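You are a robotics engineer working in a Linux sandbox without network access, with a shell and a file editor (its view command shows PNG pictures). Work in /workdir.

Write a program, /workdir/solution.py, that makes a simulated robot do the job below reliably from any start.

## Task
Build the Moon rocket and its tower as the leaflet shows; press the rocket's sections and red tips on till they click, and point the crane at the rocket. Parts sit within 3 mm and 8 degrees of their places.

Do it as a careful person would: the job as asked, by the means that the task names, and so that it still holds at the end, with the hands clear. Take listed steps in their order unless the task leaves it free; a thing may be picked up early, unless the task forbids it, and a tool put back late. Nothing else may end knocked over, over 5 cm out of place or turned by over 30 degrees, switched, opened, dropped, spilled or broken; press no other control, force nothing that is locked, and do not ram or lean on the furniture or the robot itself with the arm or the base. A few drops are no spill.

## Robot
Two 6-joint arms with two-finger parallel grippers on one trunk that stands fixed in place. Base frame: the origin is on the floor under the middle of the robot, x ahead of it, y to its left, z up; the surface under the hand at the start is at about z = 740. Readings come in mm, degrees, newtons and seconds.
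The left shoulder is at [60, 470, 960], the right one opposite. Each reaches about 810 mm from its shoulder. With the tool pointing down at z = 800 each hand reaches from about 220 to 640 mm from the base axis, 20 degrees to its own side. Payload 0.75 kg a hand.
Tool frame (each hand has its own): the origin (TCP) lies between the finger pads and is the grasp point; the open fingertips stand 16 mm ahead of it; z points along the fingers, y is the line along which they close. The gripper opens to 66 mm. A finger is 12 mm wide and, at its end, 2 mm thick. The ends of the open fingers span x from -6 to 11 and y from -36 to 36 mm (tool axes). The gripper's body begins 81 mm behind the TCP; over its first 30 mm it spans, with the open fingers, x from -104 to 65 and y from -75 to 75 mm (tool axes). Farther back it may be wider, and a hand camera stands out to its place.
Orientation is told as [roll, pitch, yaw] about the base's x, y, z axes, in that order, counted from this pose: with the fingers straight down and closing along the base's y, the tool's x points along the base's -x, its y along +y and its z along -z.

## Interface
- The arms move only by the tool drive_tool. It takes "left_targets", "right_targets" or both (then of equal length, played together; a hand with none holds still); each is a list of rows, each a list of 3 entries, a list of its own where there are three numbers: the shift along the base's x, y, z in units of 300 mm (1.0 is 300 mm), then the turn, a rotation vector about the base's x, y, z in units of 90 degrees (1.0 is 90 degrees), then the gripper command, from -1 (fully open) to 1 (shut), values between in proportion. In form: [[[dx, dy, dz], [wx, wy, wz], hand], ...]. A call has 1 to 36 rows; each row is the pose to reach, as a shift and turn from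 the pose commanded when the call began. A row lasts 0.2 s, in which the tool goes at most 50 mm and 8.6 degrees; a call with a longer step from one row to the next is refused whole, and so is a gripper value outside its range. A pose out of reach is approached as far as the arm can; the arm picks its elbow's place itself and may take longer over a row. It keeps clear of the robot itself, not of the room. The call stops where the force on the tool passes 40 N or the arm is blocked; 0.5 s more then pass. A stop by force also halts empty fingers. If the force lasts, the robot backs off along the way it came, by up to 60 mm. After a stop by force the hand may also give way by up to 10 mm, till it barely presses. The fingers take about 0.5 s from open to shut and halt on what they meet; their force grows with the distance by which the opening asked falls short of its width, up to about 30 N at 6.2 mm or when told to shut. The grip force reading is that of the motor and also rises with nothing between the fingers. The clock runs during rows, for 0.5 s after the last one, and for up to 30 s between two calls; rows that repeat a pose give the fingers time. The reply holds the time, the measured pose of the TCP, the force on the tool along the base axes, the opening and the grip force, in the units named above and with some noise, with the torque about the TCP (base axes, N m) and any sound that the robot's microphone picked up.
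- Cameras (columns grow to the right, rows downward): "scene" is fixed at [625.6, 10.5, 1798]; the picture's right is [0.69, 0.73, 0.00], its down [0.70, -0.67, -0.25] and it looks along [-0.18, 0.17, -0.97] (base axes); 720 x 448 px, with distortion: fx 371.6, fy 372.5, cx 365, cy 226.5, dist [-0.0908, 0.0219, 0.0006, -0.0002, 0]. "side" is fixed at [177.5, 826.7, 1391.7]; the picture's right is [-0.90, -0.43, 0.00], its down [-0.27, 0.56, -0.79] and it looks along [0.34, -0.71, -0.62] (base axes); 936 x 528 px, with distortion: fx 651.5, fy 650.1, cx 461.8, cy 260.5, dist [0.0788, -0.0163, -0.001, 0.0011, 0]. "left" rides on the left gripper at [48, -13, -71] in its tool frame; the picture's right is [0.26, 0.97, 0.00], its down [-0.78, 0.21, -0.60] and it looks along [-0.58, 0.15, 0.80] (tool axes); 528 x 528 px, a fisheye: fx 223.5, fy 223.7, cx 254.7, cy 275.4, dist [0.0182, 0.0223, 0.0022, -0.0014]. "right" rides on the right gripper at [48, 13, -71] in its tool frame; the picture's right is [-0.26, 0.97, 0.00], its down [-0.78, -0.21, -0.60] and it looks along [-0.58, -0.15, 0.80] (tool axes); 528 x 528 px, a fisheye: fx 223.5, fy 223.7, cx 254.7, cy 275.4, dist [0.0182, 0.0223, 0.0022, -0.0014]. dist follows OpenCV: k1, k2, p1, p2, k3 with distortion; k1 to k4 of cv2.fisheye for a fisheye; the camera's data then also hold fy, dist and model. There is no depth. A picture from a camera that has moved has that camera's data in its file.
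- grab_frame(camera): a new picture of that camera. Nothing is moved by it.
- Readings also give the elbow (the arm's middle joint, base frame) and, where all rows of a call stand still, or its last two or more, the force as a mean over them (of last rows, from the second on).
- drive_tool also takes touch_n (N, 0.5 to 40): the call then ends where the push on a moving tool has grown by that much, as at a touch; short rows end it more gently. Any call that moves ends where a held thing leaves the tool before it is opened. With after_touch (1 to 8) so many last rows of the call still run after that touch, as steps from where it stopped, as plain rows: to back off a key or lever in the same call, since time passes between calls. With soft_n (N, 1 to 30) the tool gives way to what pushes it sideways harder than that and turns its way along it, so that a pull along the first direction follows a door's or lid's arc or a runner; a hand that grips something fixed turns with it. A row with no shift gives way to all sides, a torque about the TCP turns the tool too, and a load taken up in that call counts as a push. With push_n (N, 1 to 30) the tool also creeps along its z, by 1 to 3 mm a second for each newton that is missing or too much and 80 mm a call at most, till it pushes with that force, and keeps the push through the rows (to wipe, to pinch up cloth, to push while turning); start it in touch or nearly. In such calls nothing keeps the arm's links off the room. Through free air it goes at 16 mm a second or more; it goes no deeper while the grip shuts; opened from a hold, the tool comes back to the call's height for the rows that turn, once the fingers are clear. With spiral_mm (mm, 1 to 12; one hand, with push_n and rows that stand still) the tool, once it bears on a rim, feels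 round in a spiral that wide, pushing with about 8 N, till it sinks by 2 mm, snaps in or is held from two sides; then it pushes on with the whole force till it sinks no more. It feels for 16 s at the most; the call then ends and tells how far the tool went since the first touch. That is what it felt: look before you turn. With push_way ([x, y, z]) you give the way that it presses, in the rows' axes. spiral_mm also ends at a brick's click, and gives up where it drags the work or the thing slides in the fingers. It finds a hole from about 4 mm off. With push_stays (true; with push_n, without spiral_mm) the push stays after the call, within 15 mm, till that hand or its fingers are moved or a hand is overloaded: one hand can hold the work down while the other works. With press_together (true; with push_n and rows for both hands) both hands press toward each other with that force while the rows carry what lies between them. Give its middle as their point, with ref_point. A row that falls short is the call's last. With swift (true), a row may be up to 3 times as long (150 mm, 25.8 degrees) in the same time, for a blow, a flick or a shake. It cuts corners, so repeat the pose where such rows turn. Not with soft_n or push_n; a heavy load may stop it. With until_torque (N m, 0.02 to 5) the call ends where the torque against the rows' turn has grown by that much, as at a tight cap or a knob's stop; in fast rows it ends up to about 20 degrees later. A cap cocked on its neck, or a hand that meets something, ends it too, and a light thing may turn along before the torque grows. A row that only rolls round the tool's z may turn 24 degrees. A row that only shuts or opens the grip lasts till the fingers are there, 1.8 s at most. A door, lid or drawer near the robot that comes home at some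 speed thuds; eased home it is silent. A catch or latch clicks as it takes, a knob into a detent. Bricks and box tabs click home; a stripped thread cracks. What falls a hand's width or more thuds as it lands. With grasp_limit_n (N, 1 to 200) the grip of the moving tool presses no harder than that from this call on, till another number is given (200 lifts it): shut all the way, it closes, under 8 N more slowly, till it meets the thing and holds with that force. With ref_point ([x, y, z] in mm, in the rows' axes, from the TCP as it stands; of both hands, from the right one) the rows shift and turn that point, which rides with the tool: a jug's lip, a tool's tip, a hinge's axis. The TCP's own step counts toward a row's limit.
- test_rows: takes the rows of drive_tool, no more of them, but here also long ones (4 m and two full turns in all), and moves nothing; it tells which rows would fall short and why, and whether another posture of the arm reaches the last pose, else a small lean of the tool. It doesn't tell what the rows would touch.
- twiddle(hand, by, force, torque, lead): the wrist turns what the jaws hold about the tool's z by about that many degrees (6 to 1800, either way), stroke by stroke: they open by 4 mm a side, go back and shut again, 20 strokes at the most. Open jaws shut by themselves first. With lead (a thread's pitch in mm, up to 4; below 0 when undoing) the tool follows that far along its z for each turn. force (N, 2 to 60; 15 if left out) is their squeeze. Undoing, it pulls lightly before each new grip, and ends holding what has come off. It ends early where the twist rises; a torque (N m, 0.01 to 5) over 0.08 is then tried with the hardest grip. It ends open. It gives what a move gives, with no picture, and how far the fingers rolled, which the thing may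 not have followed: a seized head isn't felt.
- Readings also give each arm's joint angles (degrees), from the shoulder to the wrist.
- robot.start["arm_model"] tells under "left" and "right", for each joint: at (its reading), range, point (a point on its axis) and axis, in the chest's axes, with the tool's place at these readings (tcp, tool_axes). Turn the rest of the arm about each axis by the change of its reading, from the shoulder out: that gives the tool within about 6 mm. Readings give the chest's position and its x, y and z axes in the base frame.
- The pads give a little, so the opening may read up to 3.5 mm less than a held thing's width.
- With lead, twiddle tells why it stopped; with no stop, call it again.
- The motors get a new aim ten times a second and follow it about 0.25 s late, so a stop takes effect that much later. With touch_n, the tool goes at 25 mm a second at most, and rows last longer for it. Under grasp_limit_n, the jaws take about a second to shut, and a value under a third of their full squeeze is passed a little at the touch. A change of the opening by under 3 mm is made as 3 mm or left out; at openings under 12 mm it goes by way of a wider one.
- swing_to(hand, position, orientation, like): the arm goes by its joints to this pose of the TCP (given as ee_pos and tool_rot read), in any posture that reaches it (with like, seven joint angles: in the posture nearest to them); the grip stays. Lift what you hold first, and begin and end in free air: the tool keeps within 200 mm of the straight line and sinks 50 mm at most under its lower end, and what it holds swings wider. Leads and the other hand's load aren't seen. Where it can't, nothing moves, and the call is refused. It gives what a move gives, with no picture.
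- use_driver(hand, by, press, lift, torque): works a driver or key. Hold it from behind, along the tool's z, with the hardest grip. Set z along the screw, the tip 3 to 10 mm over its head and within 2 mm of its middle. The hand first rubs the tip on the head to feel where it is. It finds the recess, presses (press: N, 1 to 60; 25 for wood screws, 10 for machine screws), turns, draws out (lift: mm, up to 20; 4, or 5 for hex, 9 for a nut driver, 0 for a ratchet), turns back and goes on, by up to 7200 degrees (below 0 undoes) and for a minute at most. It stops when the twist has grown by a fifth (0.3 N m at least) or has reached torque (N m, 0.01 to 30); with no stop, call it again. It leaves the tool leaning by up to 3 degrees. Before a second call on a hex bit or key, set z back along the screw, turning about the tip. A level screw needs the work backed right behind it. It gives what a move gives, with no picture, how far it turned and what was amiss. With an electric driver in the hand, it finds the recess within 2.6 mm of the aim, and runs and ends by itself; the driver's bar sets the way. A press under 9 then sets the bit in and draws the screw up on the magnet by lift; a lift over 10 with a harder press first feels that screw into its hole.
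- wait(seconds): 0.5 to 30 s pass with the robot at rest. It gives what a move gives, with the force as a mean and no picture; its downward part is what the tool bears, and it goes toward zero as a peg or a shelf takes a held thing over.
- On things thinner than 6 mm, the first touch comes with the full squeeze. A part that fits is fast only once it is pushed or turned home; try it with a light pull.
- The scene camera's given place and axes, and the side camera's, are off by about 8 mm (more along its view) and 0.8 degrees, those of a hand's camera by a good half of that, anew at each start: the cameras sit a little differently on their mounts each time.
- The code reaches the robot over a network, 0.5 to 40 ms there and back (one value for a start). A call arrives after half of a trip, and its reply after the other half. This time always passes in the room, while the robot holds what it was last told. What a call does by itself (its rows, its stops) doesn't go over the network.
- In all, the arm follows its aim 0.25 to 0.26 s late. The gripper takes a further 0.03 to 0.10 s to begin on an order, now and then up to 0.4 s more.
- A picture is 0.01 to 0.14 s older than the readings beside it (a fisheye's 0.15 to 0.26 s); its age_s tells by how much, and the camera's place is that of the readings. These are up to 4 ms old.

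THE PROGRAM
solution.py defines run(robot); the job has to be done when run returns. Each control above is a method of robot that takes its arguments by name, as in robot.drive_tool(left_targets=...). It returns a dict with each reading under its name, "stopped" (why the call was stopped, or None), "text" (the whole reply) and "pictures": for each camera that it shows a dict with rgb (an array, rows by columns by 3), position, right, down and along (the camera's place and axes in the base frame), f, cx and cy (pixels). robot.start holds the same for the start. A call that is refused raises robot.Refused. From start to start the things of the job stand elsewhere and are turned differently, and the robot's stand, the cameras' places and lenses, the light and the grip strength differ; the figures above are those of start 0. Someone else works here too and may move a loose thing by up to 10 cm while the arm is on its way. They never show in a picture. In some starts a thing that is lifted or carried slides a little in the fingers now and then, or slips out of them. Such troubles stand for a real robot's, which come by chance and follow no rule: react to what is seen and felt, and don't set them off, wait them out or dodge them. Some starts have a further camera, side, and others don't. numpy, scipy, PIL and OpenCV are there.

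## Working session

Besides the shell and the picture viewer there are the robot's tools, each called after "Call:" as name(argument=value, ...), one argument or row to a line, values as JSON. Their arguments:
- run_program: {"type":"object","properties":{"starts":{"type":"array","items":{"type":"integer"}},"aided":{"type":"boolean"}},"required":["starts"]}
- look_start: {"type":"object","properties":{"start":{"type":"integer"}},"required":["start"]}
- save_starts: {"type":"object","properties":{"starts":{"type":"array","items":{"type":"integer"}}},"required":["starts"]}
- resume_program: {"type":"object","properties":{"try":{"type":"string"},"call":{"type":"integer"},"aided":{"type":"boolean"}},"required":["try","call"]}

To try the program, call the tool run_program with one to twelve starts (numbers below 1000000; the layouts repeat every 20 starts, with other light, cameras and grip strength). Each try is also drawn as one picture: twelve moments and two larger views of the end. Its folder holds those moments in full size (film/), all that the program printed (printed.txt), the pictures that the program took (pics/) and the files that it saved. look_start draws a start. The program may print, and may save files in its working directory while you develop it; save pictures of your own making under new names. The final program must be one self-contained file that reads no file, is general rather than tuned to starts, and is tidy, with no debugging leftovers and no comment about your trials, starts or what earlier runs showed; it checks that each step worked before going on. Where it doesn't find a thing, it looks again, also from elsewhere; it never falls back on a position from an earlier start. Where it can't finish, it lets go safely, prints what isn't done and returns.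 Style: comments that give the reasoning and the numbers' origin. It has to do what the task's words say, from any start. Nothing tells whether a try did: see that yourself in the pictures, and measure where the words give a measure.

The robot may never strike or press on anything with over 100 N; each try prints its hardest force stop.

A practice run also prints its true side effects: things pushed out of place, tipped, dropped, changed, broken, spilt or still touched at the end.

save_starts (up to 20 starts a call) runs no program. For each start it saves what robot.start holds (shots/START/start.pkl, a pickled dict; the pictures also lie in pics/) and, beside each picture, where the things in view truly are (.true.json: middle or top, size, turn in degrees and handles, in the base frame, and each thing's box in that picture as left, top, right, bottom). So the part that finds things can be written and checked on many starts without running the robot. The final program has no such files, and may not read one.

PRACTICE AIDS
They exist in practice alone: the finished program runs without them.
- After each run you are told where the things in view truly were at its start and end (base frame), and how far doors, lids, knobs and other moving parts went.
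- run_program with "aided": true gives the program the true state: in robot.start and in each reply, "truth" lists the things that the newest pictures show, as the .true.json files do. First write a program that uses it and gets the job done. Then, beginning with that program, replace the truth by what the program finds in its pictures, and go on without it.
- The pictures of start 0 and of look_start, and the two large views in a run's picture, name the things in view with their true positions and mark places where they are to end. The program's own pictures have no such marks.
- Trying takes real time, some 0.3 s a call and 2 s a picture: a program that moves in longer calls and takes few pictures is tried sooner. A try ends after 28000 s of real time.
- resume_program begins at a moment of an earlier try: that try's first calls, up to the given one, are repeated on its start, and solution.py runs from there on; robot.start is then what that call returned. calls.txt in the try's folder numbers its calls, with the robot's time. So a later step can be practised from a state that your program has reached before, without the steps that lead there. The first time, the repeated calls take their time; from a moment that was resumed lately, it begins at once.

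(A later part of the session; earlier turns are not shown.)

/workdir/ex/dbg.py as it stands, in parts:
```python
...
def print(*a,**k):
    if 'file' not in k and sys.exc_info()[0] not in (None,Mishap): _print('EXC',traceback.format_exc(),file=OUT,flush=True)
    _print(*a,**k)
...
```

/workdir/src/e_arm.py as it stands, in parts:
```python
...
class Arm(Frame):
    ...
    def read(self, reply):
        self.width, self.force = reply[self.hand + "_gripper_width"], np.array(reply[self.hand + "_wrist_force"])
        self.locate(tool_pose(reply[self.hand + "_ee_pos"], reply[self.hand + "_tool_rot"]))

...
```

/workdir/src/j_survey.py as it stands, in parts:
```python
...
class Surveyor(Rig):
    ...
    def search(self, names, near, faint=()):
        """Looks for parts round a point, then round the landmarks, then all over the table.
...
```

```bash
cd /workdir; grep -E "MISHAP|INJECT|EXC|PUT_AWAY|DRAW|SEARCH|FIND|TAKE|!!" runs/042_start103/log.txt | awk '/TAKE second/{f=1} f' | head -60 | cut -c1-200
```

```text
 680  1581 TAKE second [ 478. -253.  744.] lean 0 right tilt 12 grip [ 0.  0. 34.] to second stage
 690  1598 INJECT drop second 38
 694       MISHAP the second isn't in the fingers
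 694  1609  PUT_AWAY
 696       MISHAP the second has slipped out
 696  1612  SEARCH
           FIND second 0.41 [585. -88. 769.] yaw -42 lean 97 views 4 cpu 2.5
           FIND second 0.49 [579. -92. 760.] yaw 88 lean 78 views 4 cpu 2.6
           FIND second 0.36 [554. -45. 757.] yaw -108 lean 70 views 4 cpu 2.5
           FIND second 0.39 [581. -66. 806.] yaw 44 lean 153 views 4 cpu 2.7
           FIND second 0.34 [488. -44. 828.] yaw -148 lean 161 views 4 cpu 2.1
           FIND second 0.33 [491. -43. 828.] yaw 10 lean 164 views 4 cpu 2.3
           FIND second 0.69 [578. -97. 767.] yaw -47 lean 92 views 4 cpu 2.3
           FIND second 0.70 [556. -66. 773.] yaw 147 lean 107 views 4 cpu 2.3
 730  1724 TAKE second [556. -66. 777.] lean 107 right tilt -75 grip [ 0.  0. 34.] to second stage
 733       MISHAP the second faces another way
 733  1734 TAKE second [ 577. -104.  771.] lean 92 right tilt -75 grip [ 0.  0. 34.] to second stage
 768         !! ['heard: snap']
 774  1803 TAKE third [ 386. -250.  744.] lean 0 right tilt -24 grip [ 0.  0. 21.] to third stage
 786  1824 INJECT drop third 61
 791       MISHAP the third isn't in the fingers
 791  1836  PUT_AWAY
 793       MISHAP the third has slipped out
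 793  1839  SEARCH
           FIND third 0.36 [398. -56. 778.] yaw -43 lean 86 views 4 cpu 2.9
           FIND third 0.18 [446. -33. 762.] yaw -2 lean 0 views 4 cpu 3.1
           FIND third 0.86 [ 382. -248.  744.] yaw -2 lean 0 views 4 cpu 0.2
 809  1885 TAKE third [ 382. -248.  744.] lean 0 right tilt -24 grip [ 0.  0. 21.] to third stage
 847         !! ['heard: pop']
 848         !! ['heard: snap']
 980  2112 TAKE capsule [ 294. -332.  744.] lean 0 right tilt -24 grip [ 0.  0. 15.] to capsule
 992  2131 INJECT drop capsule 57
 997       MISHAP the capsule isn't in the fingers
 997  2145  PUT_AWAY
 999       MISHAP the capsule has slipped out
 999  2148  SEARCH
           FIND capsule 0.61 [393.   1. 781.] yaw -77 lean 122 views 4 cpu 2.6
           FIND capsule 0.44 [399. -82. 781.] yaw 6 lean 116 views 4 cpu 2.5
           FIND capsule 0.50 [410. -84. 771.] yaw -168 lean 78 views 4 cpu 2.8
           FIND capsule 0.57 [392. -84. 774.] yaw 17 lean 91 views 4 cpu 2.6
           FIND capsule 0.42 [ 398. -147.  778.] yaw 124 lean 109 views 4 cpu 1.6
           FIND capsule 0.31 [ 416. -157.  772.] yaw 117 lean 83 views 4 cpu 1.7
           FIND capsule 0.59 [669.  43. 753.] yaw -54 lean 89 views 4 cpu 1.8
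           FIND capsule 0.53 [668.  45. 754.] yaw 44 lean 92 views 4 cpu 1.8
           FIND capsule 0.43 [634. 137. 759.] yaw 85 lean 118 views 4 cpu 2.0
           FIND capsule 0.55 [624. 154. 760.] yaw 118 lean 120 views 4 cpu 1.9
           FIND capsule 0.42 [619. 283. 750.] yaw -128 lean 80 views 4 cpu 2.2
           FIND capsule 0.37 [623. 289. 752.] yaw -124 lean 88 views 4 cpu 2.1
           FIND capsule 0.86 [ 298. -330.  744.] yaw -6 lean 0 views 4 cpu 0.4
1058  2335 TAKE capsule [ 298. -330.  744.] lean 0 right tilt -24 grip [ 0.  0. 15.] to capsule
1089         !! ['heard: snap']
1095  2391 TAKE escape [ 294. -388.  744.] lean 0 right tilt -34 grip [ 0.  0. 14.] to escape tower
1107  2413 INJECT drop escape 64
1112       MISHAP the escape isn't in the fingers
1112  2427  PUT_AWAY
1114       MISHAP the escape has slipped out
1114  2430  SEARCH
           FIND escape 0.04 [409. -70. 770.] yaw -146 lean 96 views 4 cpu 1.5
           FIND escape 0.07 [409. -69. 770.] yaw -149 lean 96 views 4 cpu 1.5
           FIND escape 0.40 [374.   7. 770.] yaw -126 lean 93 views 4 cpu 1.8
```

```bash
cd /workdir; grep -c "heard: .*pop" runs/03[2-9]_*/log.txt runs/04*/log.txt | grep -v ":0"; sed -n '/^ 809 /,/^ 875 /p' runs/042_start103/log.txt | cut -c1-220
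```

```text
runs/032_start48/log.txt:1
runs/032_start51/log.txt:1
runs/042_start103/log.txt:1
 809  1885   look g 0.96/25 b 0.93/120 p 0.98/260 arm [ 0.2 -0.3 -0.2]  
 809  1885  ALIGN [0. 0. 0.] [-1.2  0.3  0.1]
           FIND third 0.86 [ 382. -248.  744.] yaw -2 lean 0 views 4 cpu 0.2
 809  1885 TAKE third [ 382. -248.  744.] lean 0 right tilt -24 grip [ 0.  0. 21.] to third stage
 810  1892  travel right [ 386. -246.  838.] [ 0.7 -0.2  0.6] q [34. 34. 87.  1. 81.  5.] bias [ 0.1  0.1 -0.2 -0.   0.2  0. ]
 811  1892   look b 0.85/278 p 0.94/123 arm [ 0.4  0.  -0.3] | third 0.87/153 [-0.1 -0.2  0.   0.   0.  -0. ]  
 812  1894   move [-0.9 -0.7 -0.3]  F [ 0.5 -0.7  1.1]
 813  1894   look b 0.85/297 p 0.91/129 arm [-0.  -0.1 -0.3] | third 0.79/172 [ 0.  -0.1  0.   0.   0.  -0. ]  
 814  1897   move [-0.7 -0.6 -0.1]  F [-3.6 -1.9  1.7]
 815  1897   look b 0.87/270 p 0.70/144 arm [ 0.1 -0.2  0. ] | third 0.72/178 [-0.1  0.1  0.   0.   0.   0. ]  
 816  1898   move [ 0.1 -0.2  0.2]  F [-3.3 -2.2  2.4]
 817  1900   grip 0 -> 33.5 23.7 [ 0.1  0.1 -0.5]
 818  1902   move [-0.2 -0.4  0. ]  F [ 0.5  0.3 -3. ]
 819  1902   look b 0.91/276 p 0.85/128 arm [ 0.1 -0.  -0.1] | third 0.75/177 [-0.8  0.1 -0.3 -0.  -0.1 -0. ]  
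 819  1902  MOUNT
 821  1911  travel right [ 403.  -33. 1008.] [-1.4 -0.4 -1.3] q [ 47.  28.  64.  16.  70. 133.] bias [ 0.1  0.1 -0.3  0.   0.1  0.1]
 822  1911   look g 0.98/187 MOVED[ 2.7 -1.2 -0.5] b 0.98/96 p 0.97/163 arm [-1.1  1.  -0.1] | third 0.86/170 [ 0.  -0.   0.2 -0.   0.1 -0. ] | second 0.87/41 [-0.2 -0.1  0.   0.   0.   0. ] part [-2.2 -0.2 32.2 -0.3  0.
 823  1913   move [ 0.  -0.1  1.3] part [-0.1 -0.2 14.1 -0.1  0.2  0.1] F [-0.8  0.   0.8]
 824  1913   look g 0.97/181 b 0.96/97 p 0.98/174 arm [ 0.4 -0.2  0.8] | third 0.87/166 [-0.2 -0.1  0.2  0.  -0.1  0. ] | second 0.96/48 [-0.2 -0.   0.   0.   0.  -0. ] part [ 0.7 -1.3 14.8 -0.2  0.3  0.2] 
 825  1914   move [ 0.5 -0.2  0.2] part [ 0.6 -0.2 12.5  0.2 -0.1 -0.2] F [6.3 5.4 1.4]
 826  1916   move [0.  0.4 1.6] part [ 0.1  0.6  4.4  0.4 -0.2  0. ] F [0.4 2.  2. ]
 827  1918   move [0.3 0.5 1.5] part [ 0.3  0.6  1.5  0.2 -0.1  0. ] F [-0.5 -0.2  3.2]
 828  1918   look g 0.95/178 b 0.96/92 p 0.93/173 arm [-0.1 -0.   0.1] | third 0.86/167 [-0.2  0.  -0.1 -0.  -0.3 -0. ] part [ 0.8 -0.8  1.6 -0.1  0.   0. ] 
 829  1919   grip 51.0 -> 50.5 0.0 [-1.  -0.1 -2.6]
 829  1919  PRESS_HOME
 830  1922   move [-0.4 -0.5 -1.2]  F [ 0.   0.1 -2.4]
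 831  1922   look g 0.96/185 b 0.95/108 p 0.94/183 arm [ 0.   0.2 -0.2] | third 0.74/175 [-0.   0.1  0.5  0.   0.   0. ]  
 832  1923   move [0.  0.9 1.9]  F [6.1 4.5 0.2]
 833  1924   move [-0.5  0.2  0.6]  F [0.7 1.8 1.7]
 834  1926   grip 17 -> 18.0 2.1 [ 0.9 -1.5 -4.2]
 835  1926   move [-0.1 -0.3 -0.7]  F [ 0.6 -0.6 -2.3]
 836  1928   move [ 1.2 -0.2  2.9]  F [2.5 2.8 1.1]
 837  1929     bear 4 trim [0. 0.] off [ 0.5 -0.2 -0.4 -0.1 -0.2  0. ] F [4.2 3.7 4.2] w 17.1
 838  1930     bear 8 trim [-0.4  0.2] off [-0.6 -1.  -0.9 -0.2  0.1  0. ] F [3.7 3.3 9.5] w 17.1
 839  1932     bear 8 trim [0.1 1. ] off [-0.6 -1.1 -1.  -0.2  0.1  0. ] F [ 1.  -0.1  8.7] w 17.1
 840  1933     bear 8 trim [0.6 1.8] off [-0.6 -1.2 -0.9 -0.2  0.1  0. ] F [-1.5 -2.6  5.6] w 17.1
 841  1934     bear 12 trim [1.1 2.8] off [-1.  -2.3 -1.1 -0.5  0.2  0.1] F [-4.3 -5.2  9.5] w 17.1
 842  1936     bear 12 trim [1.9 3.5] off [ 0.1 -1.4 -1.2 -0.5  0.3  0. ] F [-3.3 -5.1  8.8] w 17.1
 843  1937     bear 12 trim [1.9 3.5] off [ 0.3 -1.3 -1.2 -0.5  0.3  0. ] F [-2.9 -5.   9.3] w 17.1
 844  1938     bear 16 trim [1.6 3.5] off [ 0.6 -1.2 -1.3 -0.5  0.2 -0. ] F [-1.2 -2.9 14.3] w 17.1
 845  1940     bear 16 trim [1.2 3.5] off [ 0.6 -1.1 -1.2 -0.4  0.1 -0.1] F [ 1.1 -0.8 15.1] w 17.1
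 846  1941     bear 16 trim [0.7 3.5] off [ 0.6 -1.  -1.2 -0.4  0.1 -0.1] F [ 0.9 -1.3 15.5] w 17.1
 847         !! ['heard: pop']
 847  1942     bear 20 trim [0.2 3.5] off [-0.  -1.7 -1.7 -0.5  0.3 -0.1] F [-0.9 -1.3 18.6] w 17.1
 848         !! ['heard: snap']
 848  1944     bear 20 trim [0.3 3.5] off [ 0.5 -1.7 -2.4 -0.6  0.4 -0. ] F [ 1.  -0.9 18.7] w 17.1
 849  1945     bear 20 trim [-0.1  3.5] off [ 0.5 -1.8 -2.4 -0.6  0.4 -0. ] F [ 1.  -0.7 19.7] w 17.1
 850  1946     bear 24 trim [-0.5  3.5] off [ 0.6 -1.7 -2.6 -0.5  0.3 -0.2] F [ 1.1 -1.  24.7] w 17.1
 851  1948     bear 24 trim [-0.9  3.5] off [ 0.1 -2.2 -2.6 -0.5  0.3 -0.2] F [ 3.  -0.9 25.3] w 17.1
 852  1949     bear 24 trim [-1.   3.5] off [ 0.1 -2.2 -2.7 -0.5  0.3 -0.2] F [ 0.8 -1.4 24.5] w 17.1
 853  1950     bear 28 trim [-1.   3.5] off [-0.2 -2.6 -2.7 -0.5  0.3 -0.2] F [ 2.2  1.1 28.4] w 17.4
 854  1952     bear 28 trim [-0.8  3.5] off [-0.3 -2.7 -2.7 -0.5  0.2 -0.2] F [ 2.4 -0.8 29.2] w 17.4
 855  1953     bear 28 trim [-0.6  3.5] off [-0.4 -2.7 -2.7 -0.5  0.2 -0.2] F [ 2.3 -0.2 28.6] w 17.4
 856  1954     bear 32 trim [-0.2  3.5] off [-0.7 -4.3 -2.8 -1.   0.4 -0.1] F [-3.5 -6.6 28.2] w 17.4
 857  1956     bear 32 trim [0.3 3.5] off [-0.6 -4.3 -2.8 -1.   0.4 -0.1] F [-4.  -6.2 28.2] w 17.4
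 858  1957     bear 32 trim [0.8 3.5] off [-0.5 -4.3 -2.8 -1.   0.4 -0. ] F [-2.7 -5.7 28.7] w 17.4
 859  1958     bear 36 trim [1.1 3.5] off [-0.4 -4.4 -2.9 -1.   0.4 -0. ] F [-3.1 -6.2 31.7] w 17.4
 860  1960     bear 36 trim [1.4 3.5] off [-0.6 -4.8 -2.9 -1.2  0.3  0. ] F [-3.5 -5.2 32.9] w 17.4
 861  1961     bear 36 trim [1.9 3.5] off [-0.5 -4.7 -2.9 -1.2  0.3  0. ] F [-3.  -5.  32.7] w 17.4
 862  1962     bear 28 trim [1.8 2.7] off [-0.7 -4.6 -2.8 -1.2  0.4  0.1] F [-5.  -7.2 23.6] w 17.4
 863  1963     bear 20 trim [1.7 2.5] off [-0.1 -2.9 -2.7 -0.8  0.4  0.1] F [-1.  -2.  18.3] w 17.4
 864  1965     bear 12 trim [1.  2.1] off [ 0.6 -1.9 -2.5 -0.6  0.2 -0. ] F [-0.1 -1.5 11.5] w 17.4
 865  1966     bear 4 trim [0.2 1.2] off [ 1.4 -0.4 -2.  -0.   0.  -0.2] F [2.3 2.2 4.2] w 17.4
 866  1967     bear 0 trim [0. 0.] off [ 1.  -0.9 -1.7 -0.1 -0.  -0.2] F [1.4 0.9 1.5] w 17.4
 867  1969   grip 51.0 -> 51.5 0.1 [ 0.8  0.2 -0.5]
 868  1970   move [-0.3  1.2  3.4]  F [3.5 4.2 0.4]
 869  1970   look g 0.95/188 b 0.97/114 p 0.95/178 arm [-0.4 -1.5 -1.4] | third 0.75/182 [ 0.7 -0.9  0.4  0.   0.  -0. ]  
 870  1971   move [-0.8 -0.4 -2.9]  F [-5.1 -4.7 -1.4]
 871  1972   move [0.9 1.1 0.9]  F [1.4 2.6 0.4]
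 872  1973   move [-1.1  0.1 -0.1]  F [5.7 5.7 1.5]
 873  1975   grip 17 -> 17.1 0.0 [-0.  -0.3  0. ]
 874  1976   move [0.5 0.2 0.7]  F [1.8 1.9 4.3]
 875  1978     bear 4 trim [0. 0.] off [-0.2 -0.1 -0.1 -0.1  0.1  0. ] F [2.2 1.8 3.7] w 17.1
```

```bash
cd /workdir; cat src/f_rig.py; cat src/i_steps.py
```

```text
# ------------------------------------------------------------------ the robot and what it knows

class Rig:
    """Both arms and the things on the table, kept in step with the pictures.

    One covariance covers the errors of both arms and the places of the landmarks (pad and trays),
    so that every picture of a landmark also calibrates the arm that took it."""

    TRIM = 3.5  # mm; the arm is as stiff as 4 N/mm along its length, and its friction holds back up to about 10 N

    def __init__(self, robot):
        self.robot, self.reply, self.cut_short = robot, robot.start, False
        self.arms = [Arm(hand, robot.start) for hand in ("left", "right")]
        self.sounds = []
        self.begin_with([])

    def take_command(self, arm):
        """Rows count from the commanded pose, which no reading tells; a swing to a pose just above makes it known."""
        place, angles = np.add(self.reply[arm.hand + "_ee_pos"], (0, 0, 15)), list(self.reply[arm.hand + "_tool_rot"])
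        with contextlib.suppress(self.robot.Refused):  # the guess at the command is good to some mm, so it will do
            self.reply = self.robot.swing_to(hand=arm.hand, position=list(place), orientation=angles,
                                             like=list(self.reply[arm.hand + "_joint angles"]))
            arm.read(self.reply)
            arm.take_over(tool_pose(place, angles), sure=True)

    def begin_with(self, landmarks):
        """Starts afresh from landmarks that were seen from afar, and may all be up to 25 mm off the same way."""
        self.things, self.landmarks, size = list(landmarks), landmarks, len(Arm.DOUBT)
        self.states = {arm: k * size + np.arange(size) for k, arm in enumerate(self.arms)}
        self.states.update({body: 2 * size + 3 * k + np.arange(3) for k, body in enumerate(landmarks)})
        self.covariance = np.diag(np.r_[Arm.DOUBT, Arm.DOUBT, np.zeros(3 * len(landmarks))] ** 2)
        self.covariance[2 * size:, 2 * size:] = np.kron(np.ones((len(landmarks),) * 2), np.diag([12, 12, 0]) ** 2)
        for body in landmarks:
            self.loosen(body, 5)

    def loosen(self, landmark, doubt):
        """Allows for a landmark having shifted by doubt (mm), and turned by as much at 150 mm from its middle."""
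        self.covariance[self.states[landmark], self.states[landmark]] += np.square([doubt, doubt, doubt / 150])

    def forget(self, arm, way):
        """The remainder of an arm's error is another one after a way (mm) of 150 or so.

        The other errors are let to wander a little too, or many pictures from one place would make them too sure."""
        states, kept = self.states[arm][Arm.REMAINDER], np.exp(-(way / 150) ** 2)
        arm.error[Arm.REMAINDER] *= kept
        arm.bias *= 0.5 + kept / 2
        self.covariance[states] *= kept
        self.covariance[:, states] *= kept
        self.covariance[states, states] += (1.02 - kept ** 2) * Arm.DOUBT[Arm.REMAINDER] ** 2
        self.covariance[self.states[arm], self.states[arm]] += (0.004 * Arm.DOUBT) ** 2

    def shoot(self, arm):
        picture = Picture(self.robot.grab_frame(camera=arm.hand)["pictures"][arm.hand])
        arm.locate(picture.read @ inverse(arm.given_mount))
        return arm.mounted(picture)

    def fit(self, picture, wanted, free=None, reach=(6, 3), guesses=0):
        """Fits the arms, the landmarks and the free things to a picture; accept() or undo() must follow."""
        root = np.linalg.cholesky(self.covariance)
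        linked = {arm: arm.sensitivity() @ root[self.states[arm]] for arm in self.arms}
        linked.update({body: np.eye(6)[:, [0, 1, 5]] @ root[self.states[body]] for body in self.landmarks})
        return Fit([picture], self.things, wanted, free or {}, linked, reach, guesses)

    def accept(self, fit):
        root, size = np.linalg.cholesky(self.covariance), len(self.covariance)
        self.covariance = root @ np.linalg.inv(fit.information)[:size, :size] @ root.T
        for arm in self.arms:
            arm.error += root[self.states[arm]] @ fit.x[:size]
            arm.locate()

    def drive(self, arm, poses, rest=0, **options):
        """Commands poses, in as many calls as it takes; a stop ends them."""
        poses, start = poses + poses[-1:] * rest, arm.T
        for first in range(0, len(poses), 36):
            batch = poses[first:first + 36]
            self.reply = self.robot.drive_tool(**{arm.hand + "_targets": [arm.row(T) for T in batch]}, **options)
            arm.command = batch[-1]
            self.sounds += [line for line in self.reply["text"].splitlines() if line.startswith("heard")]
            self.cut_short = bool(self.reply["stopped"]) or "out of reach" in self.reply["text"]
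            if self.cut_short:
                break
        for each in self.arms:
            each.read(self.reply)
        if self.cut_short:  # the robot then holds the hand where it is, by a command that can only be guessed
            arm.take_over(arm.chain.frames(arm.q + arm.lead(arm.q, 0))[2], sure=False)
        step = gap(start, arm.T)
        self.forget(arm, norm(step[:3]) + 200 * norm(step[3:]))
        arm.locate()

    def follow(self, arm, path, rest=1, free=True, **options):
        """Runs through joint angles. A way that ends in free air tells how far the command must lead the joints."""
        self.drive(arm, arm.commands(path), rest, **options)
        if free and not self.cut_short:
            # Most of what one move misses by is chance, so only a part of it is learned.
            arm.bias += 0.45 * (arm.chain.angles(arm.command) - arm.q - arm.lead(arm.q, arm.slack) - arm.bias)

    def move(self, arm, goal, stride=20, rest=1, free=True, **options):
        self.follow(arm, arm.line(arm.T, goal, stride), rest, free, **options)

    def grip(self, arm, opening, force=200):
        arm.opening = opening
        self.drive(arm, [arm.command], 2, grasp_limit_n=force)

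    def bear(self, arm, line, force):
        """Commands the hand onto the upright through a pose, at its present height, pushing down with a force (N)."""
        q = arm.angles(shift(0, 0, arm.T[2, 3] - line[2, 3]) @ line)
        steps = np.linspace(arm.chain.angles(arm.command), q + arm.lead(q, 0) + force * arm.yielding(), 4)[1:]
        self.drive(arm, [arm.chain.frames(step)[2] for step in steps], 1)

    def press(self, arm, line, most, done):
        """Pushes down along the upright through a pose, harder and harder up to most (N) or until done(), and lets up.

        As the push changes, the joints' friction lets the hand stray by some mm, and the stack leans with it.
        A click then jerks the stack and unlatches a joint below, so each stray is made up for before the next step."""
        trim, force = np.zeros(2), 0

        def push():
            self.bear(arm, shift(*trim) @ line, force)
            stray = (arm.T - line)[:2, 3]
            trim[:] = np.clip(trim - 0.8 * stray, -self.TRIM, self.TRIM)
            return norm(stray)

        # The robot would stop at a reading of 40 N.
        while force < most and not done() and norm(arm.force) < 34:
            force += 4
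            for _ in range(3):
                if push() < 0.7 or done():
                    break
        while force > 0:
            trim *= max(force - 8, 0) / force
            force = max(force - 8, 0)
            push()

    def stir(self, arm, centre, radius, force):
        """Takes the tool out from a pose, round it and back while it bears down, for a part to drop into its hole."""
        angles = np.radians(np.arange(0, 481, 24))
        radii = radius * np.minimum(np.minimum(angles, angles[::-1]) / np.radians(72), 1)
        path = arm.angles(np.array([shift(r * np.cos(a), r * np.sin(a)) @ centre for a, r in zip(angles, radii)]))
        self.drive(arm, arm.commands(path, force), 1)
# ------------------------------------------------------------------ the leaflet

class Step:
    """One part's place: its pose on the part of an earlier step (base; None is the pad).

    entry is the height above that place at which the part first meets its peg or slot,
    and aside how far along the base's x it must keep from that place on its way down."""

    def __init__(self, title, name, base, local, entry, clicks=False, aside=0.0):
        self.title, self.name, self.base, self.local = title, name, base, local
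        self.entry, self.clicks, self.aside = entry, clicks, aside
        self.part, self.fast = None, False  # what is in this place, and whether it has clicked

    def ground(self, pad):
        return self.base.part if self.base else pad

    def station(self, pad):
        return Station(self.ground(pad).T @ self.local, self.entry + 8, self)


def leaflet_steps():
    """The leaflet's steps in its order; the steps within one inner list may come in any order."""
    tail = Step("tail section", "tail", None, upright(ROCKET_X, 0, PAD_TOP, 45), 9.9)
    fins = [Step("fin", "fin", tail, turn("z", yaw) @ shift(FIN_RADIUS), 34.2) for yaw in (0, 90, 180, 270)]
    first = Step("first stage", "first", tail, shift(z=34.2), 8.9, True)
    # A booster stands only 1.4 mm from the tail, and would land on its rim if it came straight down.
    boosters = [Step("booster", "booster", None, shift(ROCKET_X + side * BOOSTER_OFFSET, 0, PAD_TOP), 11.9,
                     aside=side * 7) for side in (-1, 1)]
    tips = [Step("red tip", "tip", booster, shift(z=99.1), 7.8, True) for booster in boosters]
    ring = Step("black ring", "ring", first, shift(z=80.4), 8.9, True)
    second = Step("second stage", "second", ring, shift(z=16.2), 9.0, True)
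    third = Step("third stage", "third", second, shift(z=56.6), 8.8, True)
    capsule = Step("capsule", "capsule", third, shift(z=39.6), 7.8, True)
    escape = Step("escape tower", "escape", capsule, shift(z=27.3), 6.6, True)
    lower = Step("lower tower section", "tower", None, shift(TOWER_X, 0, PAD_TOP), 11.9)
    upper = Step("upper tower section", "tower", lower, shift(z=100.2), 11.8)
    crane = Step("crane", "crane", upper, shift(z=100.2), 11.8)  # its jib is along the pad's x, toward the rocket
    return [[tail], fins, [first], boosters, tips, [ring], [second], [third], [capsule], [escape],
            [lower], [upper], [crane]]


def rehearse(outlines, pad, trays, loose, obstacles):
    """What each step would cost with the pad at some place, worked out on copies of the parts; 20 stands for no way."""
    loose = [Body(part.name, part.shape, part.T) for part in loose]
    bodies, costs = [pad, *trays, *loose, *obstacles], []
    for group in leaflet_steps():
        while goals := [step.station(pad) for step in group if step.part is None]:
            cost, leg, part = next_carry(outlines, [pad, *trays], bodies, loose, goals)
            goal = leg.goal if leg else goals[0]
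            goal.step.part, part.T = part, goal.T
            loose.remove(part)
            costs.append(min(cost, 20))
    return np.array(costs)
```

```bash
cd /workdir; cat > pst.py <<'E'
import re,glob,sys,numpy as np
np.set_printoptions(precision=1,suppress=True)
R=[]
for f in sorted(sum([glob.glob(f'runs/{p}_*/log.txt') for p in sys.argv[1:]],[])):
    L=open(f).read().split('\n'); part=None; inp=False; seq=[]; snd=''
    for l in L:
        m=re.search(r'TAKE (\w+).* (left|right) tilt (-?\d+)',l)
        if m: part=m.groups()
        if 'PRESS_HOME' in l: inp=True; seq=[]
        if 'CONFIRM' in l: inp=False
        if 'heard' in l: snd=l.split('heard: ')[1][:-2]
        m=re.search(r'bear (\d+) trim \[(.*?)\] off \[(.*?)\] F \[(.*?)\]',l)
        if m and inp:
            v=[np.array(x.split(),float) for x in m.groups()]; seq.append(v)
            if snd: R.append((f.split('/')[1],int(l[:4]),part,snd,v[0][0],v[1],v[2],v[3],seq[-2] if len(seq)>1 else v,len(seq)))
        if 'heard' not in l: snd=''
import collections
by=collections.defaultdict(list)
for r in R: by[r[2][0]].append(r)
for k,v in by.items():
    s=np.array([np.hypot(*r[6][:2]) for r in v]); p=np.array([np.hypot(*r[8][2][:2]) for r in v]); t=np.array([abs(r[5]).max() for r in v])
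    print(k,len(v),'force',np.percentile([r[4] for r in v],[0,50,100]),'stray',np.percentile(s,[50,90,100]),'prev',np.percentile(p,[50,90,100]),'sat',(t>3.4).sum(),'bears',np.percentile([r[9] for r in v],[50,90,100]))
for r in R:
    if r[2][0] in('second','third','capsule','escape','ring') and (np.hypot(*r[6][:2])>1.6 or abs(r[5]).max()>3.4 or r[3]!='snap'): print(r[0],r[1],*r[2],r[3],r[4],'trim',r[5],'off',r[6],'F',r[7],'prev',r[8][2][:3])
E
python pst.py 032 033 035 036 037 038 039 041 042
```

```text
first 39 force [20. 24. 28.] stray [0.4 0.8 0.9] prev [0.4 0.7 0.8] sat 1 bears [ 8. 10. 12.]
tip 73 force [12. 20. 28.] stray [0.5 1.4 2. ] prev [0.5 1.  1.5] sat 4 bears [ 7. 11. 16.]
ring 36 force [16. 24. 28.] stray [0.4 0.9 2.5] prev [0.4 0.7 2.1] sat 5 bears [ 7.   9.5 19. ]
second 36 force [20. 24. 28.] stray [0.5 1.1 1.3] prev [0.5 0.9 1.4] sat 8 bears [ 8. 10. 12.]
third 37 force [16. 20. 28.] stray [0.7 1.3 2.2] prev [0.6 1.  1.7] sat 10 bears [ 9. 12. 14.]
capsule 36 force [12. 20. 24.] stray [0.6 1.2 1.7] prev [0.6 1.1 1.5] sat 9 bears [ 8.  10.5 12. ]
escape 34 force [ 8. 12. 20.] stray [0.8 1.4 1.5] prev [0.6 1.  2. ] sat 7 bears [ 5.  7. 10.]
032_start48 456 second left 24 snap 20.0 trim [ 1.  -3.5] off [ 0.2  0.9 -1.4  0.4  0.3  0. ] F [-0.2  1.4 16.1] prev [-0.2  1.3 -1. ]
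032_start48 562 capsule right 54 pop, snap 20.0 trim [2.1 0.5] off [-0.9 -0.8 -3.4 -1.2  0.4  0.3] F [-1.3 -0.5 19.7] prev [-1.   0.2 -1.9]
032_start49 620 escape right -34 snap 12.0 trim [3.5 0.3] off [-0.3 -0.2 -1.8 -0.3  0.5  0.1] F [-3.9 -5.8  6.8] prev [-0.7 -1.  -0.9]
032_start51 351 ring right 34 snap', 'stops so far: 1, the hardest at 40 N 24.0 trim [0.9 1.2] off [-0.1 -0.3 -2.  -0.5  0.2 -0.2] F [ 3.8  4.6 20.4] prev [-0.2 -0.2 -0.9]
032_start51 391 second right 43 snap', 'stops so far: 1, the hardest at 40 N 24.0 trim [2.2 1.8] off [-0.  -0.2 -3.8 -0.8  0.5  0.3] F [-1.4 -3.5 19.2] prev [-0.4 -0.5 -3. ]
032_start51 428 third right 49 snap', 'stops so far: 1, the hardest at 40 N 24.0 trim [-0.   3.2] off [ 0.7  0.  -2.1 -0.6  0.3 -0.5] F [ 0.   0.8 22.1] prev [ 0.6 -0.3 -1.7]
032_start51 472 capsule right 49 pop, snap', 'stops so far: 1, the hardest at 40 N 20.0 trim [0.4 1.2] off [-0.8 -0.4 -5.3 -0.8  0.3  0.4] F [ 0.4  0.2 17.5] prev [-0.4  0.4 -3.9]
032_start51 473 capsule right 49 snap', 'stops so far: 1, the hardest at 40 N 12.0 trim [0.7 0.9] off [-0.   0.1 -5.5 -0.6  0.   0.1] F [ 1.7  0.  10.2] prev [-0.8 -0.4 -5.3]
032_start51 503 escape right 54 snap', 'stops so far: 1, the hardest at 40 N 8.0 trim [-0.2  0.3] off [-0.1 -0.5 -1.3 -0.4 -0.2  0.2] F [1.  1.6 6.8] prev [ 0.2 -0.3 -0.4]
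033_start64 651 ring right 49 snap 28.0 trim [-3.5  3.5] off [ 1.8 -1.7 -2.5 -0.4 -0.1 -0.3] F [ 0.2  1.3 23. ] prev [ 1.7 -1.3 -1.4]
033_start64 775 capsule right 54 snap 20.0 trim [-2.4  3.5] off [-0.1 -0.9 -1.3 -0.5  0.5 -0.3] F [-1.4 -1.8 17.5] prev [ 0.6 -1.4 -0.9]
033_start70 351 ring left 34 snap 24.0 trim [ 1.9 -3.5] off [-0.2  0.7 -1.8  0.2  0.3  0.5] F [-1.7  1.8 20.2] prev [-0.1  0.7 -0.9]
033_start70 462 capsule left 49 snap 16.0 trim [3.5 0.7] off [ 0.  -0.6 -1.4  0.   0.1 -0.6] F [-0.3  0.1 13.8] prev [-0.8 -0.1 -0.5]
033_start72 460 capsule right 43 snap 20.0 trim [-0.1  3.5] off [-0.1 -0.  -1.7 -0.7  0.1  0.3] F [-2.8 -4.9 15.4] prev [-0.8 -0.6 -1. ]
033_start72 499 escape right 49 snap 12.0 trim [-1.9  3.5] off [ 0.8  0.7 -1.7 -0.4  0.  -0.1] F [-0.2  1.7 12.1] prev [ 0.8 -0.4 -0.6]
035_start64 483 third right 43 snap 16.0 trim [0.2 0.3] off [-1.8 -1.3 -1.4 -0.4  0.3  0.1] F [-1.1 -2.  13.7] prev [-0.5 -0.3 -0.6]
035_start64 562 escape right 54 snap 12.0 trim [ 3.5 -1.1] off [-0.9  0.3 -1.8 -0.4  0.2  0.8] F [-3.  -2.6 10.1] prev [-1.  -0.3 -0.8]
035_start73 627 capsule right 43 snap 24.0 trim [1.7 3.5] off [-1.1 -0.3 -1.9 -0.6  0.6  0.1] F [-0.9 -1.2 21.1] prev [-0.3 -0.5 -1. ]
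036_start76 505 escape right 43 snap 16.0 trim [-0.3  3.5] off [-0.5 -0.4 -2.4 -0.3  0.4 -0.1] F [ 0.9  0.4 14.7] prev [-0.2  0.  -1.4]
036_start77 471 second right 12 snap 20.0 trim [1.  3.5] off [ 0.7 -0.3 -1.3 -0.4  0.3  0. ] F [ 0.  -0.6 18.2] prev [ 0.4 -0.5 -0.4]
036_start77 518 third right -24 snap 24.0 trim [-0.8  3.5] off [-0.4 -1.1 -1.7 -0.3  0.2 -0.1] F [ 0.7 -1.  21.5] prev [ 0.3 -0.9 -0.4]
036_start77 558 capsule right -24 snap 20.0 trim [-0.4  3.5] off [ 0.7 -0.8 -1.6 -0.2  0.1 -0.1] F [ 1.5  1.1 19.6] prev [ 0.7 -0.8 -1.1]
037_start80 482 capsule left 49 snap 20.0 trim [-0.2 -3.5] off [-0.1  1.  -1.7  0.5  0.2  0.6] F [-1.1  1.5 18.7] prev [ 0.7  1.  -1.3]
037_start82 353 second right 34 snap 24.0 trim [-1.1  3.5] off [ 0.3 -0.6 -1.4 -0.9 -0.  -0.1] F [-0.3 -0.8 21.8] prev [ 0.4 -0.7 -0.5]
037_start87 561 third right 24 snap 20.0 trim [2.2 3.5] off [-0.  -0.5 -1.8 -0.6  0.6  0. ] F [-2.8 -3.8 16.4] prev [-0.5 -1.  -1.4]
038_start83 618 second right 12 snap 24.0 trim [3.1 3.5] off [ 0.2  0.7 -1.8 -0.5  0.5 -0.1] F [ 0.6 -0.3 22.9] prev [-0.5 -0.4 -1.2]
038_start86 426 third right 49 snap 24.0 trim [-0.3  3.5] off [-0.4 -0.9 -1.7 -0.8  0.4 -0.2] F [ 3.7  4.7 23.6] prev [-0.3 -0.2 -1. ]
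038_start89 511 escape right -34 snap 12.0 trim [-3.1  3.5] off [ 0.4 -0.6 -1.6 -0.3  0.1 -0.6] F [ 1.2 -1.9 10.2] prev [ 0.4 -0.7 -0.7]
038_start90 417 second right 54 snap 24.0 trim [3.5 0.5] off [-1.3  0.  -1.7 -0.7  0.4  0.5] F [ 0.  -1.  20.3] prev [-0.7 -0.3 -0.6]
038_start91 441 third right 49 snap 24.0 trim [1.6 3.5] off [-0.8 -0.3 -1.8 -0.6  0.8 -0.4] F [-1.9 -1.6 22.3] prev [-0.3 -0.5 -0.8]
038_start91 482 capsule right 49 snap 20.0 trim [3.5 0.2] off [-1.1  0.4 -2.  -0.6  0.7  0.1] F [ 0.9  1.6 19.6] prev [-0.9  0.4 -0.9]
038_start92 433 capsule left 43 snap 16.0 trim [ 0.6 -0.4] off [-0.7  1.6 -1.5  0.5  0.3  0.1] F [ 0.5  0.2 14. ] prev [ 0.   0.6 -0.5]
041_start93 472 third right 43 snap 24.0 trim [1.3 3.5] off [-0.6 -0.7 -2.  -0.8  0.6 -0.1] F [-0.5 -2.  20.8] prev [-0.1 -0.6 -0.9]
041_start93 509 capsule right 43 snap 16.0 trim [-0.  1.] off [-0.9 -1.4 -1.7 -0.5  0.2 -0.1] F [-1.4 -0.6 14.2] prev [-0.  -0.5 -0.6]
041_start94 310 ring left 24 snap 28.0 trim [ 3.5 -2. ] off [-0.3  0.7 -1.5  0.6  0.4 -0.4] F [-0.3  0.9 23.2] prev [-0.3  0.2 -0.3]
041_start95 519 capsule right 24 snap 16.0 trim [0.5 3.5] off [-0.1 -0.3 -3.2 -0.7  0.4 -0. ] F [ 0.9 -0.7 12.9] prev [ 0.2 -0.2 -2. ]
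041_start95 556 escape right -34 snap 12.0 trim [ 3.5 -0.7] off [-1.5 -0.1 -2.1 -0.2  0.5  0.1] F [-2.1 -2.5  7.6] prev [-1.6 -1.2 -0.8]
041_start96 432 third right 34 snap 24.0 trim [0.8 3.5] off [-0.2 -0.7 -1.6 -0.7  0.3 -0. ] F [-2.8 -3.6 18.8] prev [-0.  -1.  -0.7]
041_start97 436 ring right -12 snap 24.0 trim [0.5 3.5] off [-0.  -0.6 -1.6 -0.4  0.3 -0.1] F [-2.2 -1.9 17.9] prev [ 0.3 -0.8 -1. ]
041_start97 521 third right -24 snap 20.0 trim [0.3 3.5] off [ 0.6 -0.4 -1.6 -0.2  0.1 -0.2] F [ 2.1  1.7 18.1] prev [ 0.6 -1.4 -1.1]
041_start98 469 capsule right 34 snap 24.0 trim [-0.3  3.5] off [ 0.  -0.4 -1.7 -0.6  0.  -0.1] F [ 2.   3.1 22.1] prev [ 0.3 -0.7 -0.9]
042_start103 768 second right -75 snap 24.0 trim [-3.5  3.5] off [ 0.4 -0.1 -2.  -0.5 -0.7 -0.8] F [ 4.2  1.9 22.5] prev [ 1.2 -0.7 -1.4]
042_start103 847 third right -24 pop 20.0 trim [0.2 3.5] off [-0.  -1.7 -1.7 -0.5  0.3 -0.1] F [-0.9 -1.3 18.6] prev [ 0.6 -1.  -1.2]
042_start103 848 third right -24 snap 20.0 trim [0.3 3.5] off [ 0.5 -1.7 -2.4 -0.6  0.4 -0. ] F [ 1.  -0.9 18.7] prev [-0.  -1.7 -1.7]
042_start104 1255 third right 43 snap 20.0 trim [ 3.5 -0.7] off [-0.9 -0.2 -1.6 -0.2  0.5  0.1] F [ 4.1  4.7 18.6] prev [-0.8  0.2 -0.8]
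042_start104 1426 escape right 54 snap 16.0 trim [3.5 0. ] off [-0.4  0.7 -1.8  0.   0.3  0.1] F [ 2.6  3.4 16. ] prev [-0.6 -0.2 -0.8]
042_start107 686 second right 24 snap 28.0 trim [3.5 2.9] off [-0.1 -0.6 -1.6 -0.5  0.6  0. ] F [-0.3 -0.5 25.8] prev [-0.4 -0.3 -0.7]
042_start108 982 ring left 43 snap 20.0 trim [ 1.3 -3.5] off [ 0.3  0.1 -1.6 -0.1  0.3  0.5] F [-2.   2.2 17.6] prev [ 0.5  0.3 -0.8]
042_start108 1041 second left 24 snap 24.0 trim [ 2.2 -3.5] off [-0.6  0.8 -1.2  0.4  0.6 -0.1] F [-2.3  1.5 20.6] prev [-0.1  0.3 -0.3]
```

```bash
cd /workdir; cat src/e_arm.py
```

```text
# ------------------------------------------------------------------ the arm's chain

OPEN = 66.0
TOOL_DOWN = pose(axes=np.diag([-1.0, 1.0, -1.0]))


def tool_pose(place, angles):
    """A pose from the position and the roll, pitch and yaw of the readings."""
    return pose(place, Rotation.from_euler("xyz", angles, degrees=True).as_matrix()) @ TOOL_DOWN


class Chain:
    """One arm's kinematics, with its lengths and ranges from robot.start["arm_model"].

    The six angles (radians) are the heading of the arm, the pitch of the upper arm from upright,
    the elbow, the forearm's roll, the wrist's pitch and the tool's roll, the same way round for both arms."""

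    def __init__(self, model, chest):
        joints = [0, 1, 3, 4, 5, 6]  # the third entry of the model is a joint that these arms lack
        points, at = np.array(model["point"]) + chest, np.radians(model["at"])
        self.shoulder = points[1]
        self.upper, self.fore = norm(points[3] - points[1]), norm(points[5] - points[3])
        self.hand = norm(np.array(model["tcp"]) + chest - points[5])
        # The upper arm is cranked: shoulder and elbow aren't in line with its joint's zero.
        self.crank = np.arccos((points[3, 2] - points[1, 2]) / self.upper)
        heading = at[0] * model["axis"][0][2]
        self.crank *= np.sign((points[3] - points[1])[:2] @ (np.cos(heading), np.sin(heading)))
        self.crank -= at[1]
        self.limits = np.radians(model["range"])[joints]

    def frames(self, q):
        """Each joint's point and axis, and the tool's pose."""
        def about(axis, angle):
            return rotation(np.eye(3)[axis] * angle)

        waist = about(2, q[0])
        elbow = self.shoulder + waist @ about(1, q[1] + self.crank) @ (0, 0, self.upper)
        fore = waist @ about(1, q[1] + q[2] - np.pi / 2)
        wrist = elbow + fore[:, 0] * self.fore
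        rolled = fore @ about(0, q[3])
        hand = rolled @ about(1, q[4]) @ about(0, q[5])
        tool = pose(wrist + hand[:, 0] * self.hand, np.c_[-hand[:, 2], hand[:, 1], hand[:, 0]])
        points = np.array([self.shoulder, self.shoulder, elbow, wrist, wrist, wrist])
        axes = np.array([(0, 0, 1), waist[:, 1], waist[:, 1], fore[:, 0], rolled[:, 1], hand[:, 0]])
        return points, axes, tool

    def jacobian(self, q):
        points, axes, tool = self.frames(q)
        return np.c_[np.cross(axes, tool[:3, 3] - points), axes].T

    def burden(self, q):
        """The torques (N m) that the links' weights put on the joints, from a guess at their masses."""
        points, axes, tool = self.frames(q)
        links = (1, (points[1] + points[2]) / 2, 7.8), (2, 0.4 * points[2] + 0.6 * points[3], 7.2), \
            (5, points[3] + 90 * tool[:3, 2] - 10 * tool[:3, 0], 6.5)  # the last joint before it, its middle, N
        return sum((np.cross(middle - points, (0, 0, -weight / 1000)) * axes).sum(1) * (np.arange(6) <= joint)
                   for joint, middle, weight in links)

    def wrist(self, T):
        return T[..., :3, 3] - self.hand * T[..., :3, 2] - self.shoulder

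    def stretch(self, T):
        """The wrist's distance from the shoulder, as a share of the longest."""
        return norm(self.wrist(T)) / (self.upper + self.fore)

    def angles(self, T):
        """The angles for one or many tool poses. Too far a wrist gives an all but straight arm.

        The elbow is up and the wrist's pitch positive, so no way between two postures crosses a singular one."""
        wrist = self.wrist(T)
        far = np.minimum(norm(wrist), 0.998 * (self.upper + self.fore))
        heading, rise = np.arctan2(wrist[..., 1], wrist[..., 0]), np.arctan2(wrist[..., 2], norm(wrist[..., :2]))
        upper = rise + np.arccos(np.clip((self.upper ** 2 + far ** 2 - self.fore ** 2) / (2 * self.upper * far), -1, 1))
        fore = rise - np.arccos(np.clip((self.fore ** 2 + far ** 2 - self.upper ** 2) / (2 * self.fore * far), -1, 1))
        along = np.stack([np.cos(heading) * np.cos(fore), np.sin(heading) * np.cos(fore), np.sin(fore)], -1)
        left = np.stack([-np.sin(heading), np.cos(heading), 0 * heading], -1)
        hand = np.stack([along, left, np.cross(along, left)], -2) @ T[..., :3, :3]
        lift = np.pi / 2 - upper - self.crank
        return np.stack([heading, lift, np.pi / 2 - fore - lift, np.arctan2(hand[..., 1, 2], -hand[..., 2, 2]),
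                         np.arccos(np.clip(hand[..., 0, 2], -1, 1)), np.arctan2(hand[..., 0, 1], -hand[..., 0, 0])], -1)


class Arm(Frame):
    """An arm with its hand. T is the tool's true pose, as far as the pictures have told it."""

    # What makes the readings wrong: offsets of the six joints, of the shoulder's place and of the
    # tool, and a small remainder that changes with the posture.
    DOUBT = np.r_[np.radians([1.2, 1, 1, 2.5, 2.5, 3.5]), 4, 4, 4, 0.7, 0.7, 0.7, np.radians([0.2, 0.2, 0.2]),
                  0.9, 0.9, 0.9, np.radians([0.2, 0.2, 0.2])]
    REMAINDER = slice(15, 21)
    # Measured from commands and readings: a joint hangs by SAG for each N m that it bears, and friction lets it
    # trail its command whichever way it last went, by PLAY and by DRAG for each N m.
    SAG = np.radians([0, 0.185, 0.165, 1, 0.45, 0])
    PLAY = np.radians([0.25, 0.2, 0.35, 0.08, 0.06, 0.25])
    DRAG = np.radians([0, 0.075, 0, 0, 0, 0])
    # N mm for each radian that a joint is kept from its command, from the force readings in a press.
    STIFFNESS = 1000 * np.array([85, 265, 227, 54, 70, 20])

    def __init__(self, hand, start):
        self.hand, self.side = hand, 1 if hand == "left" else -1
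        model, chest = start["arm_model"][hand], np.array(start["chest position"])
        self.chain = Chain(model, chest)
        self.error = np.zeros(len(self.DOUBT))
        super().__init__(np.eye(4))
        tool = pose(np.array(model["tcp"]) + chest, Rotation.from_matrix(np.array(model["tool_axes"]).T).as_matrix())
        self.given_mount = inverse(tool) @ Picture(start["pictures"][hand]).read
        self.mount = self.given_mount
        self.held, self.opening = None, OPEN
        self.read(start)
        self.take_over(self.chain.frames(self.q)[2], sure=False)
        # The camera sits a little off its told place (4 mm, half a degree); the fingers in its picture show how.
        picture = self.mounted(Picture(start["pictures"][hand]))
        blades, free = picture.fingers[:4:2], {picture: spread(4, 4, 4, 0.35, 0.35, 0.35)}
        Fit([picture], [], blades, free, reach=(30, 10, 4), guesses=3000)
        self.mount = picture.local

    def mounted(self, picture):
        """Makes a picture of this hand's camera ride on the hand, with the fingers as they are now."""
        picture.parent, picture.local = self, self.mount
        picture.fingers = [Body("finger", shape, self.T @ shift(0, side * self.width / 2, 0), self)
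                           for side in (-1, 1) for shape in FINGERS[side]] + [Body("rail", RAIL, self.T, self)]
        return picture

    def take_over(self, command, sure):
        """Goes on from a command that the robot has set by itself."""
        self.command, self.sure, self.slack, self.bias = command, sure, np.zeros(6), np.zeros(6)

    def lead(self, q, slack):
        """How far the command must lead the joints, when they have taken up this share (-1 to 1) of their play."""
        burden = self.chain.burden(q)
        return -self.SAG * burden + slack * (self.PLAY + self.DRAG * abs(burden))

    def read(self, reply):
        self.width, self.force = reply[self.hand + "_gripper_width"], np.array(reply[self.hand + "_wrist_force"])
        self.locate(tool_pose(reply[self.hand + "_ee_pos"], reply[self.hand + "_tool_rot"]))

    def locate(self, reading=None):
        if reading is not None:
            self.q = self.chain.angles(reading)
        self.T = self.tool_at(self.q)

    def tool_at(self, q):
        """The tool's true pose where the joints read q."""
        joints, place, tool, remainder = np.split(self.error, (6, 9, 15))
        return nudge(self.chain.frames(q + joints)[2] @ nudge(np.eye(4), tool), remainder + np.r_[place, 0, 0, 0])

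    def angles(self, T):
        """What the joints must read for the tool to be truly at T (one pose or many)."""
        joints, place, tool, remainder = np.split(self.error, (6, 9, 15))
        T = T.copy()
        T[..., :3, 3] -= place + remainder[:3]
        T[..., :3, :3] = rotation(-remainder[3:]) @ T[..., :3, :3]
        return self.chain.angles(T @ inverse(nudge(np.eye(4), tool))) - joints

    def sensitivity(self):
        """The step of the tool's pose for a unit of each error."""
        return np.c_[self.chain.jacobian(self.q + self.error[:6]), np.eye(6, 3), np.kron(np.eye(2), self.T[:3, :3]),
                     np.eye(6)]

    def feasible(self, q):
        """The nearest angles within the joints' ranges, with a degree to spare for the lead of the command."""
        return np.clip(q, *(self.chain.limits + np.radians([1, -1])).T)

    def line(self, start, goal, stride):
        """Joint angles along a straight way between poses, in steps of at most stride (mm, or sixths of a degree)."""
        step = gap(start, goal)
        count = int(max(norm(step[:3]), 6 * np.degrees(norm(step[3:]))) / stride) + 1
        return list(self.feasible(self.angles(np.array([nudge(start, step * k / count) for k in range(1, count + 1)]))))

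    def sweep(self, start, goal):
        """Joint angles that turn evenly from one posture to another, in steps well within a row's limit."""
        step = goal - start
        rates = np.array([self.chain.jacobian(start + share * step) @ step for share in (0, 0.25, 0.5, 0.75, 1)])
        way, angle = norm(rates[:, :3]).max(), np.degrees(max(norm(rates[:, 3:]).max(), abs(step).max()))
        count = int(max(way / 28, angle / 5.5)) + 1
        return [start + step * k / count for k in range(1, count + 1)]

    def yielding(self):
        """How far each joint's command must be set off for the tool to push straight down with 1 N.

        Simply commanding a lower pose would push sideways too, by up to half as much."""
        return -self.chain.jacobian(self.q)[2] / self.STIFFNESS

    def commands(self, path, push=0.0):
        """The poses to command so that the joints read these angles in spite of their friction, pushing down (N)."""
        # The robot misses each command by 0.1 degrees or so. A joint that is right already is better left to stick.
        moving = abs(np.array(path) - self.q).max(0) > np.radians(0.06)
        poses, before, pushed = [], self.q, push * self.yielding()
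        for q in path:
            self.slack = moving * np.clip(self.slack + (q - before) / np.radians(0.03), -1, 1)
            poses.append(self.chain.frames(q + pushed + self.bias + self.lead(q, self.slack))[2])
            before = q
        return poses

    def row(self, T):
        step = gap(self.command, T)
        return [list(step[:3] / 300), list(np.degrees(step[3:]) / 90), float(1 - 2 * self.opening / OPEN)]
```

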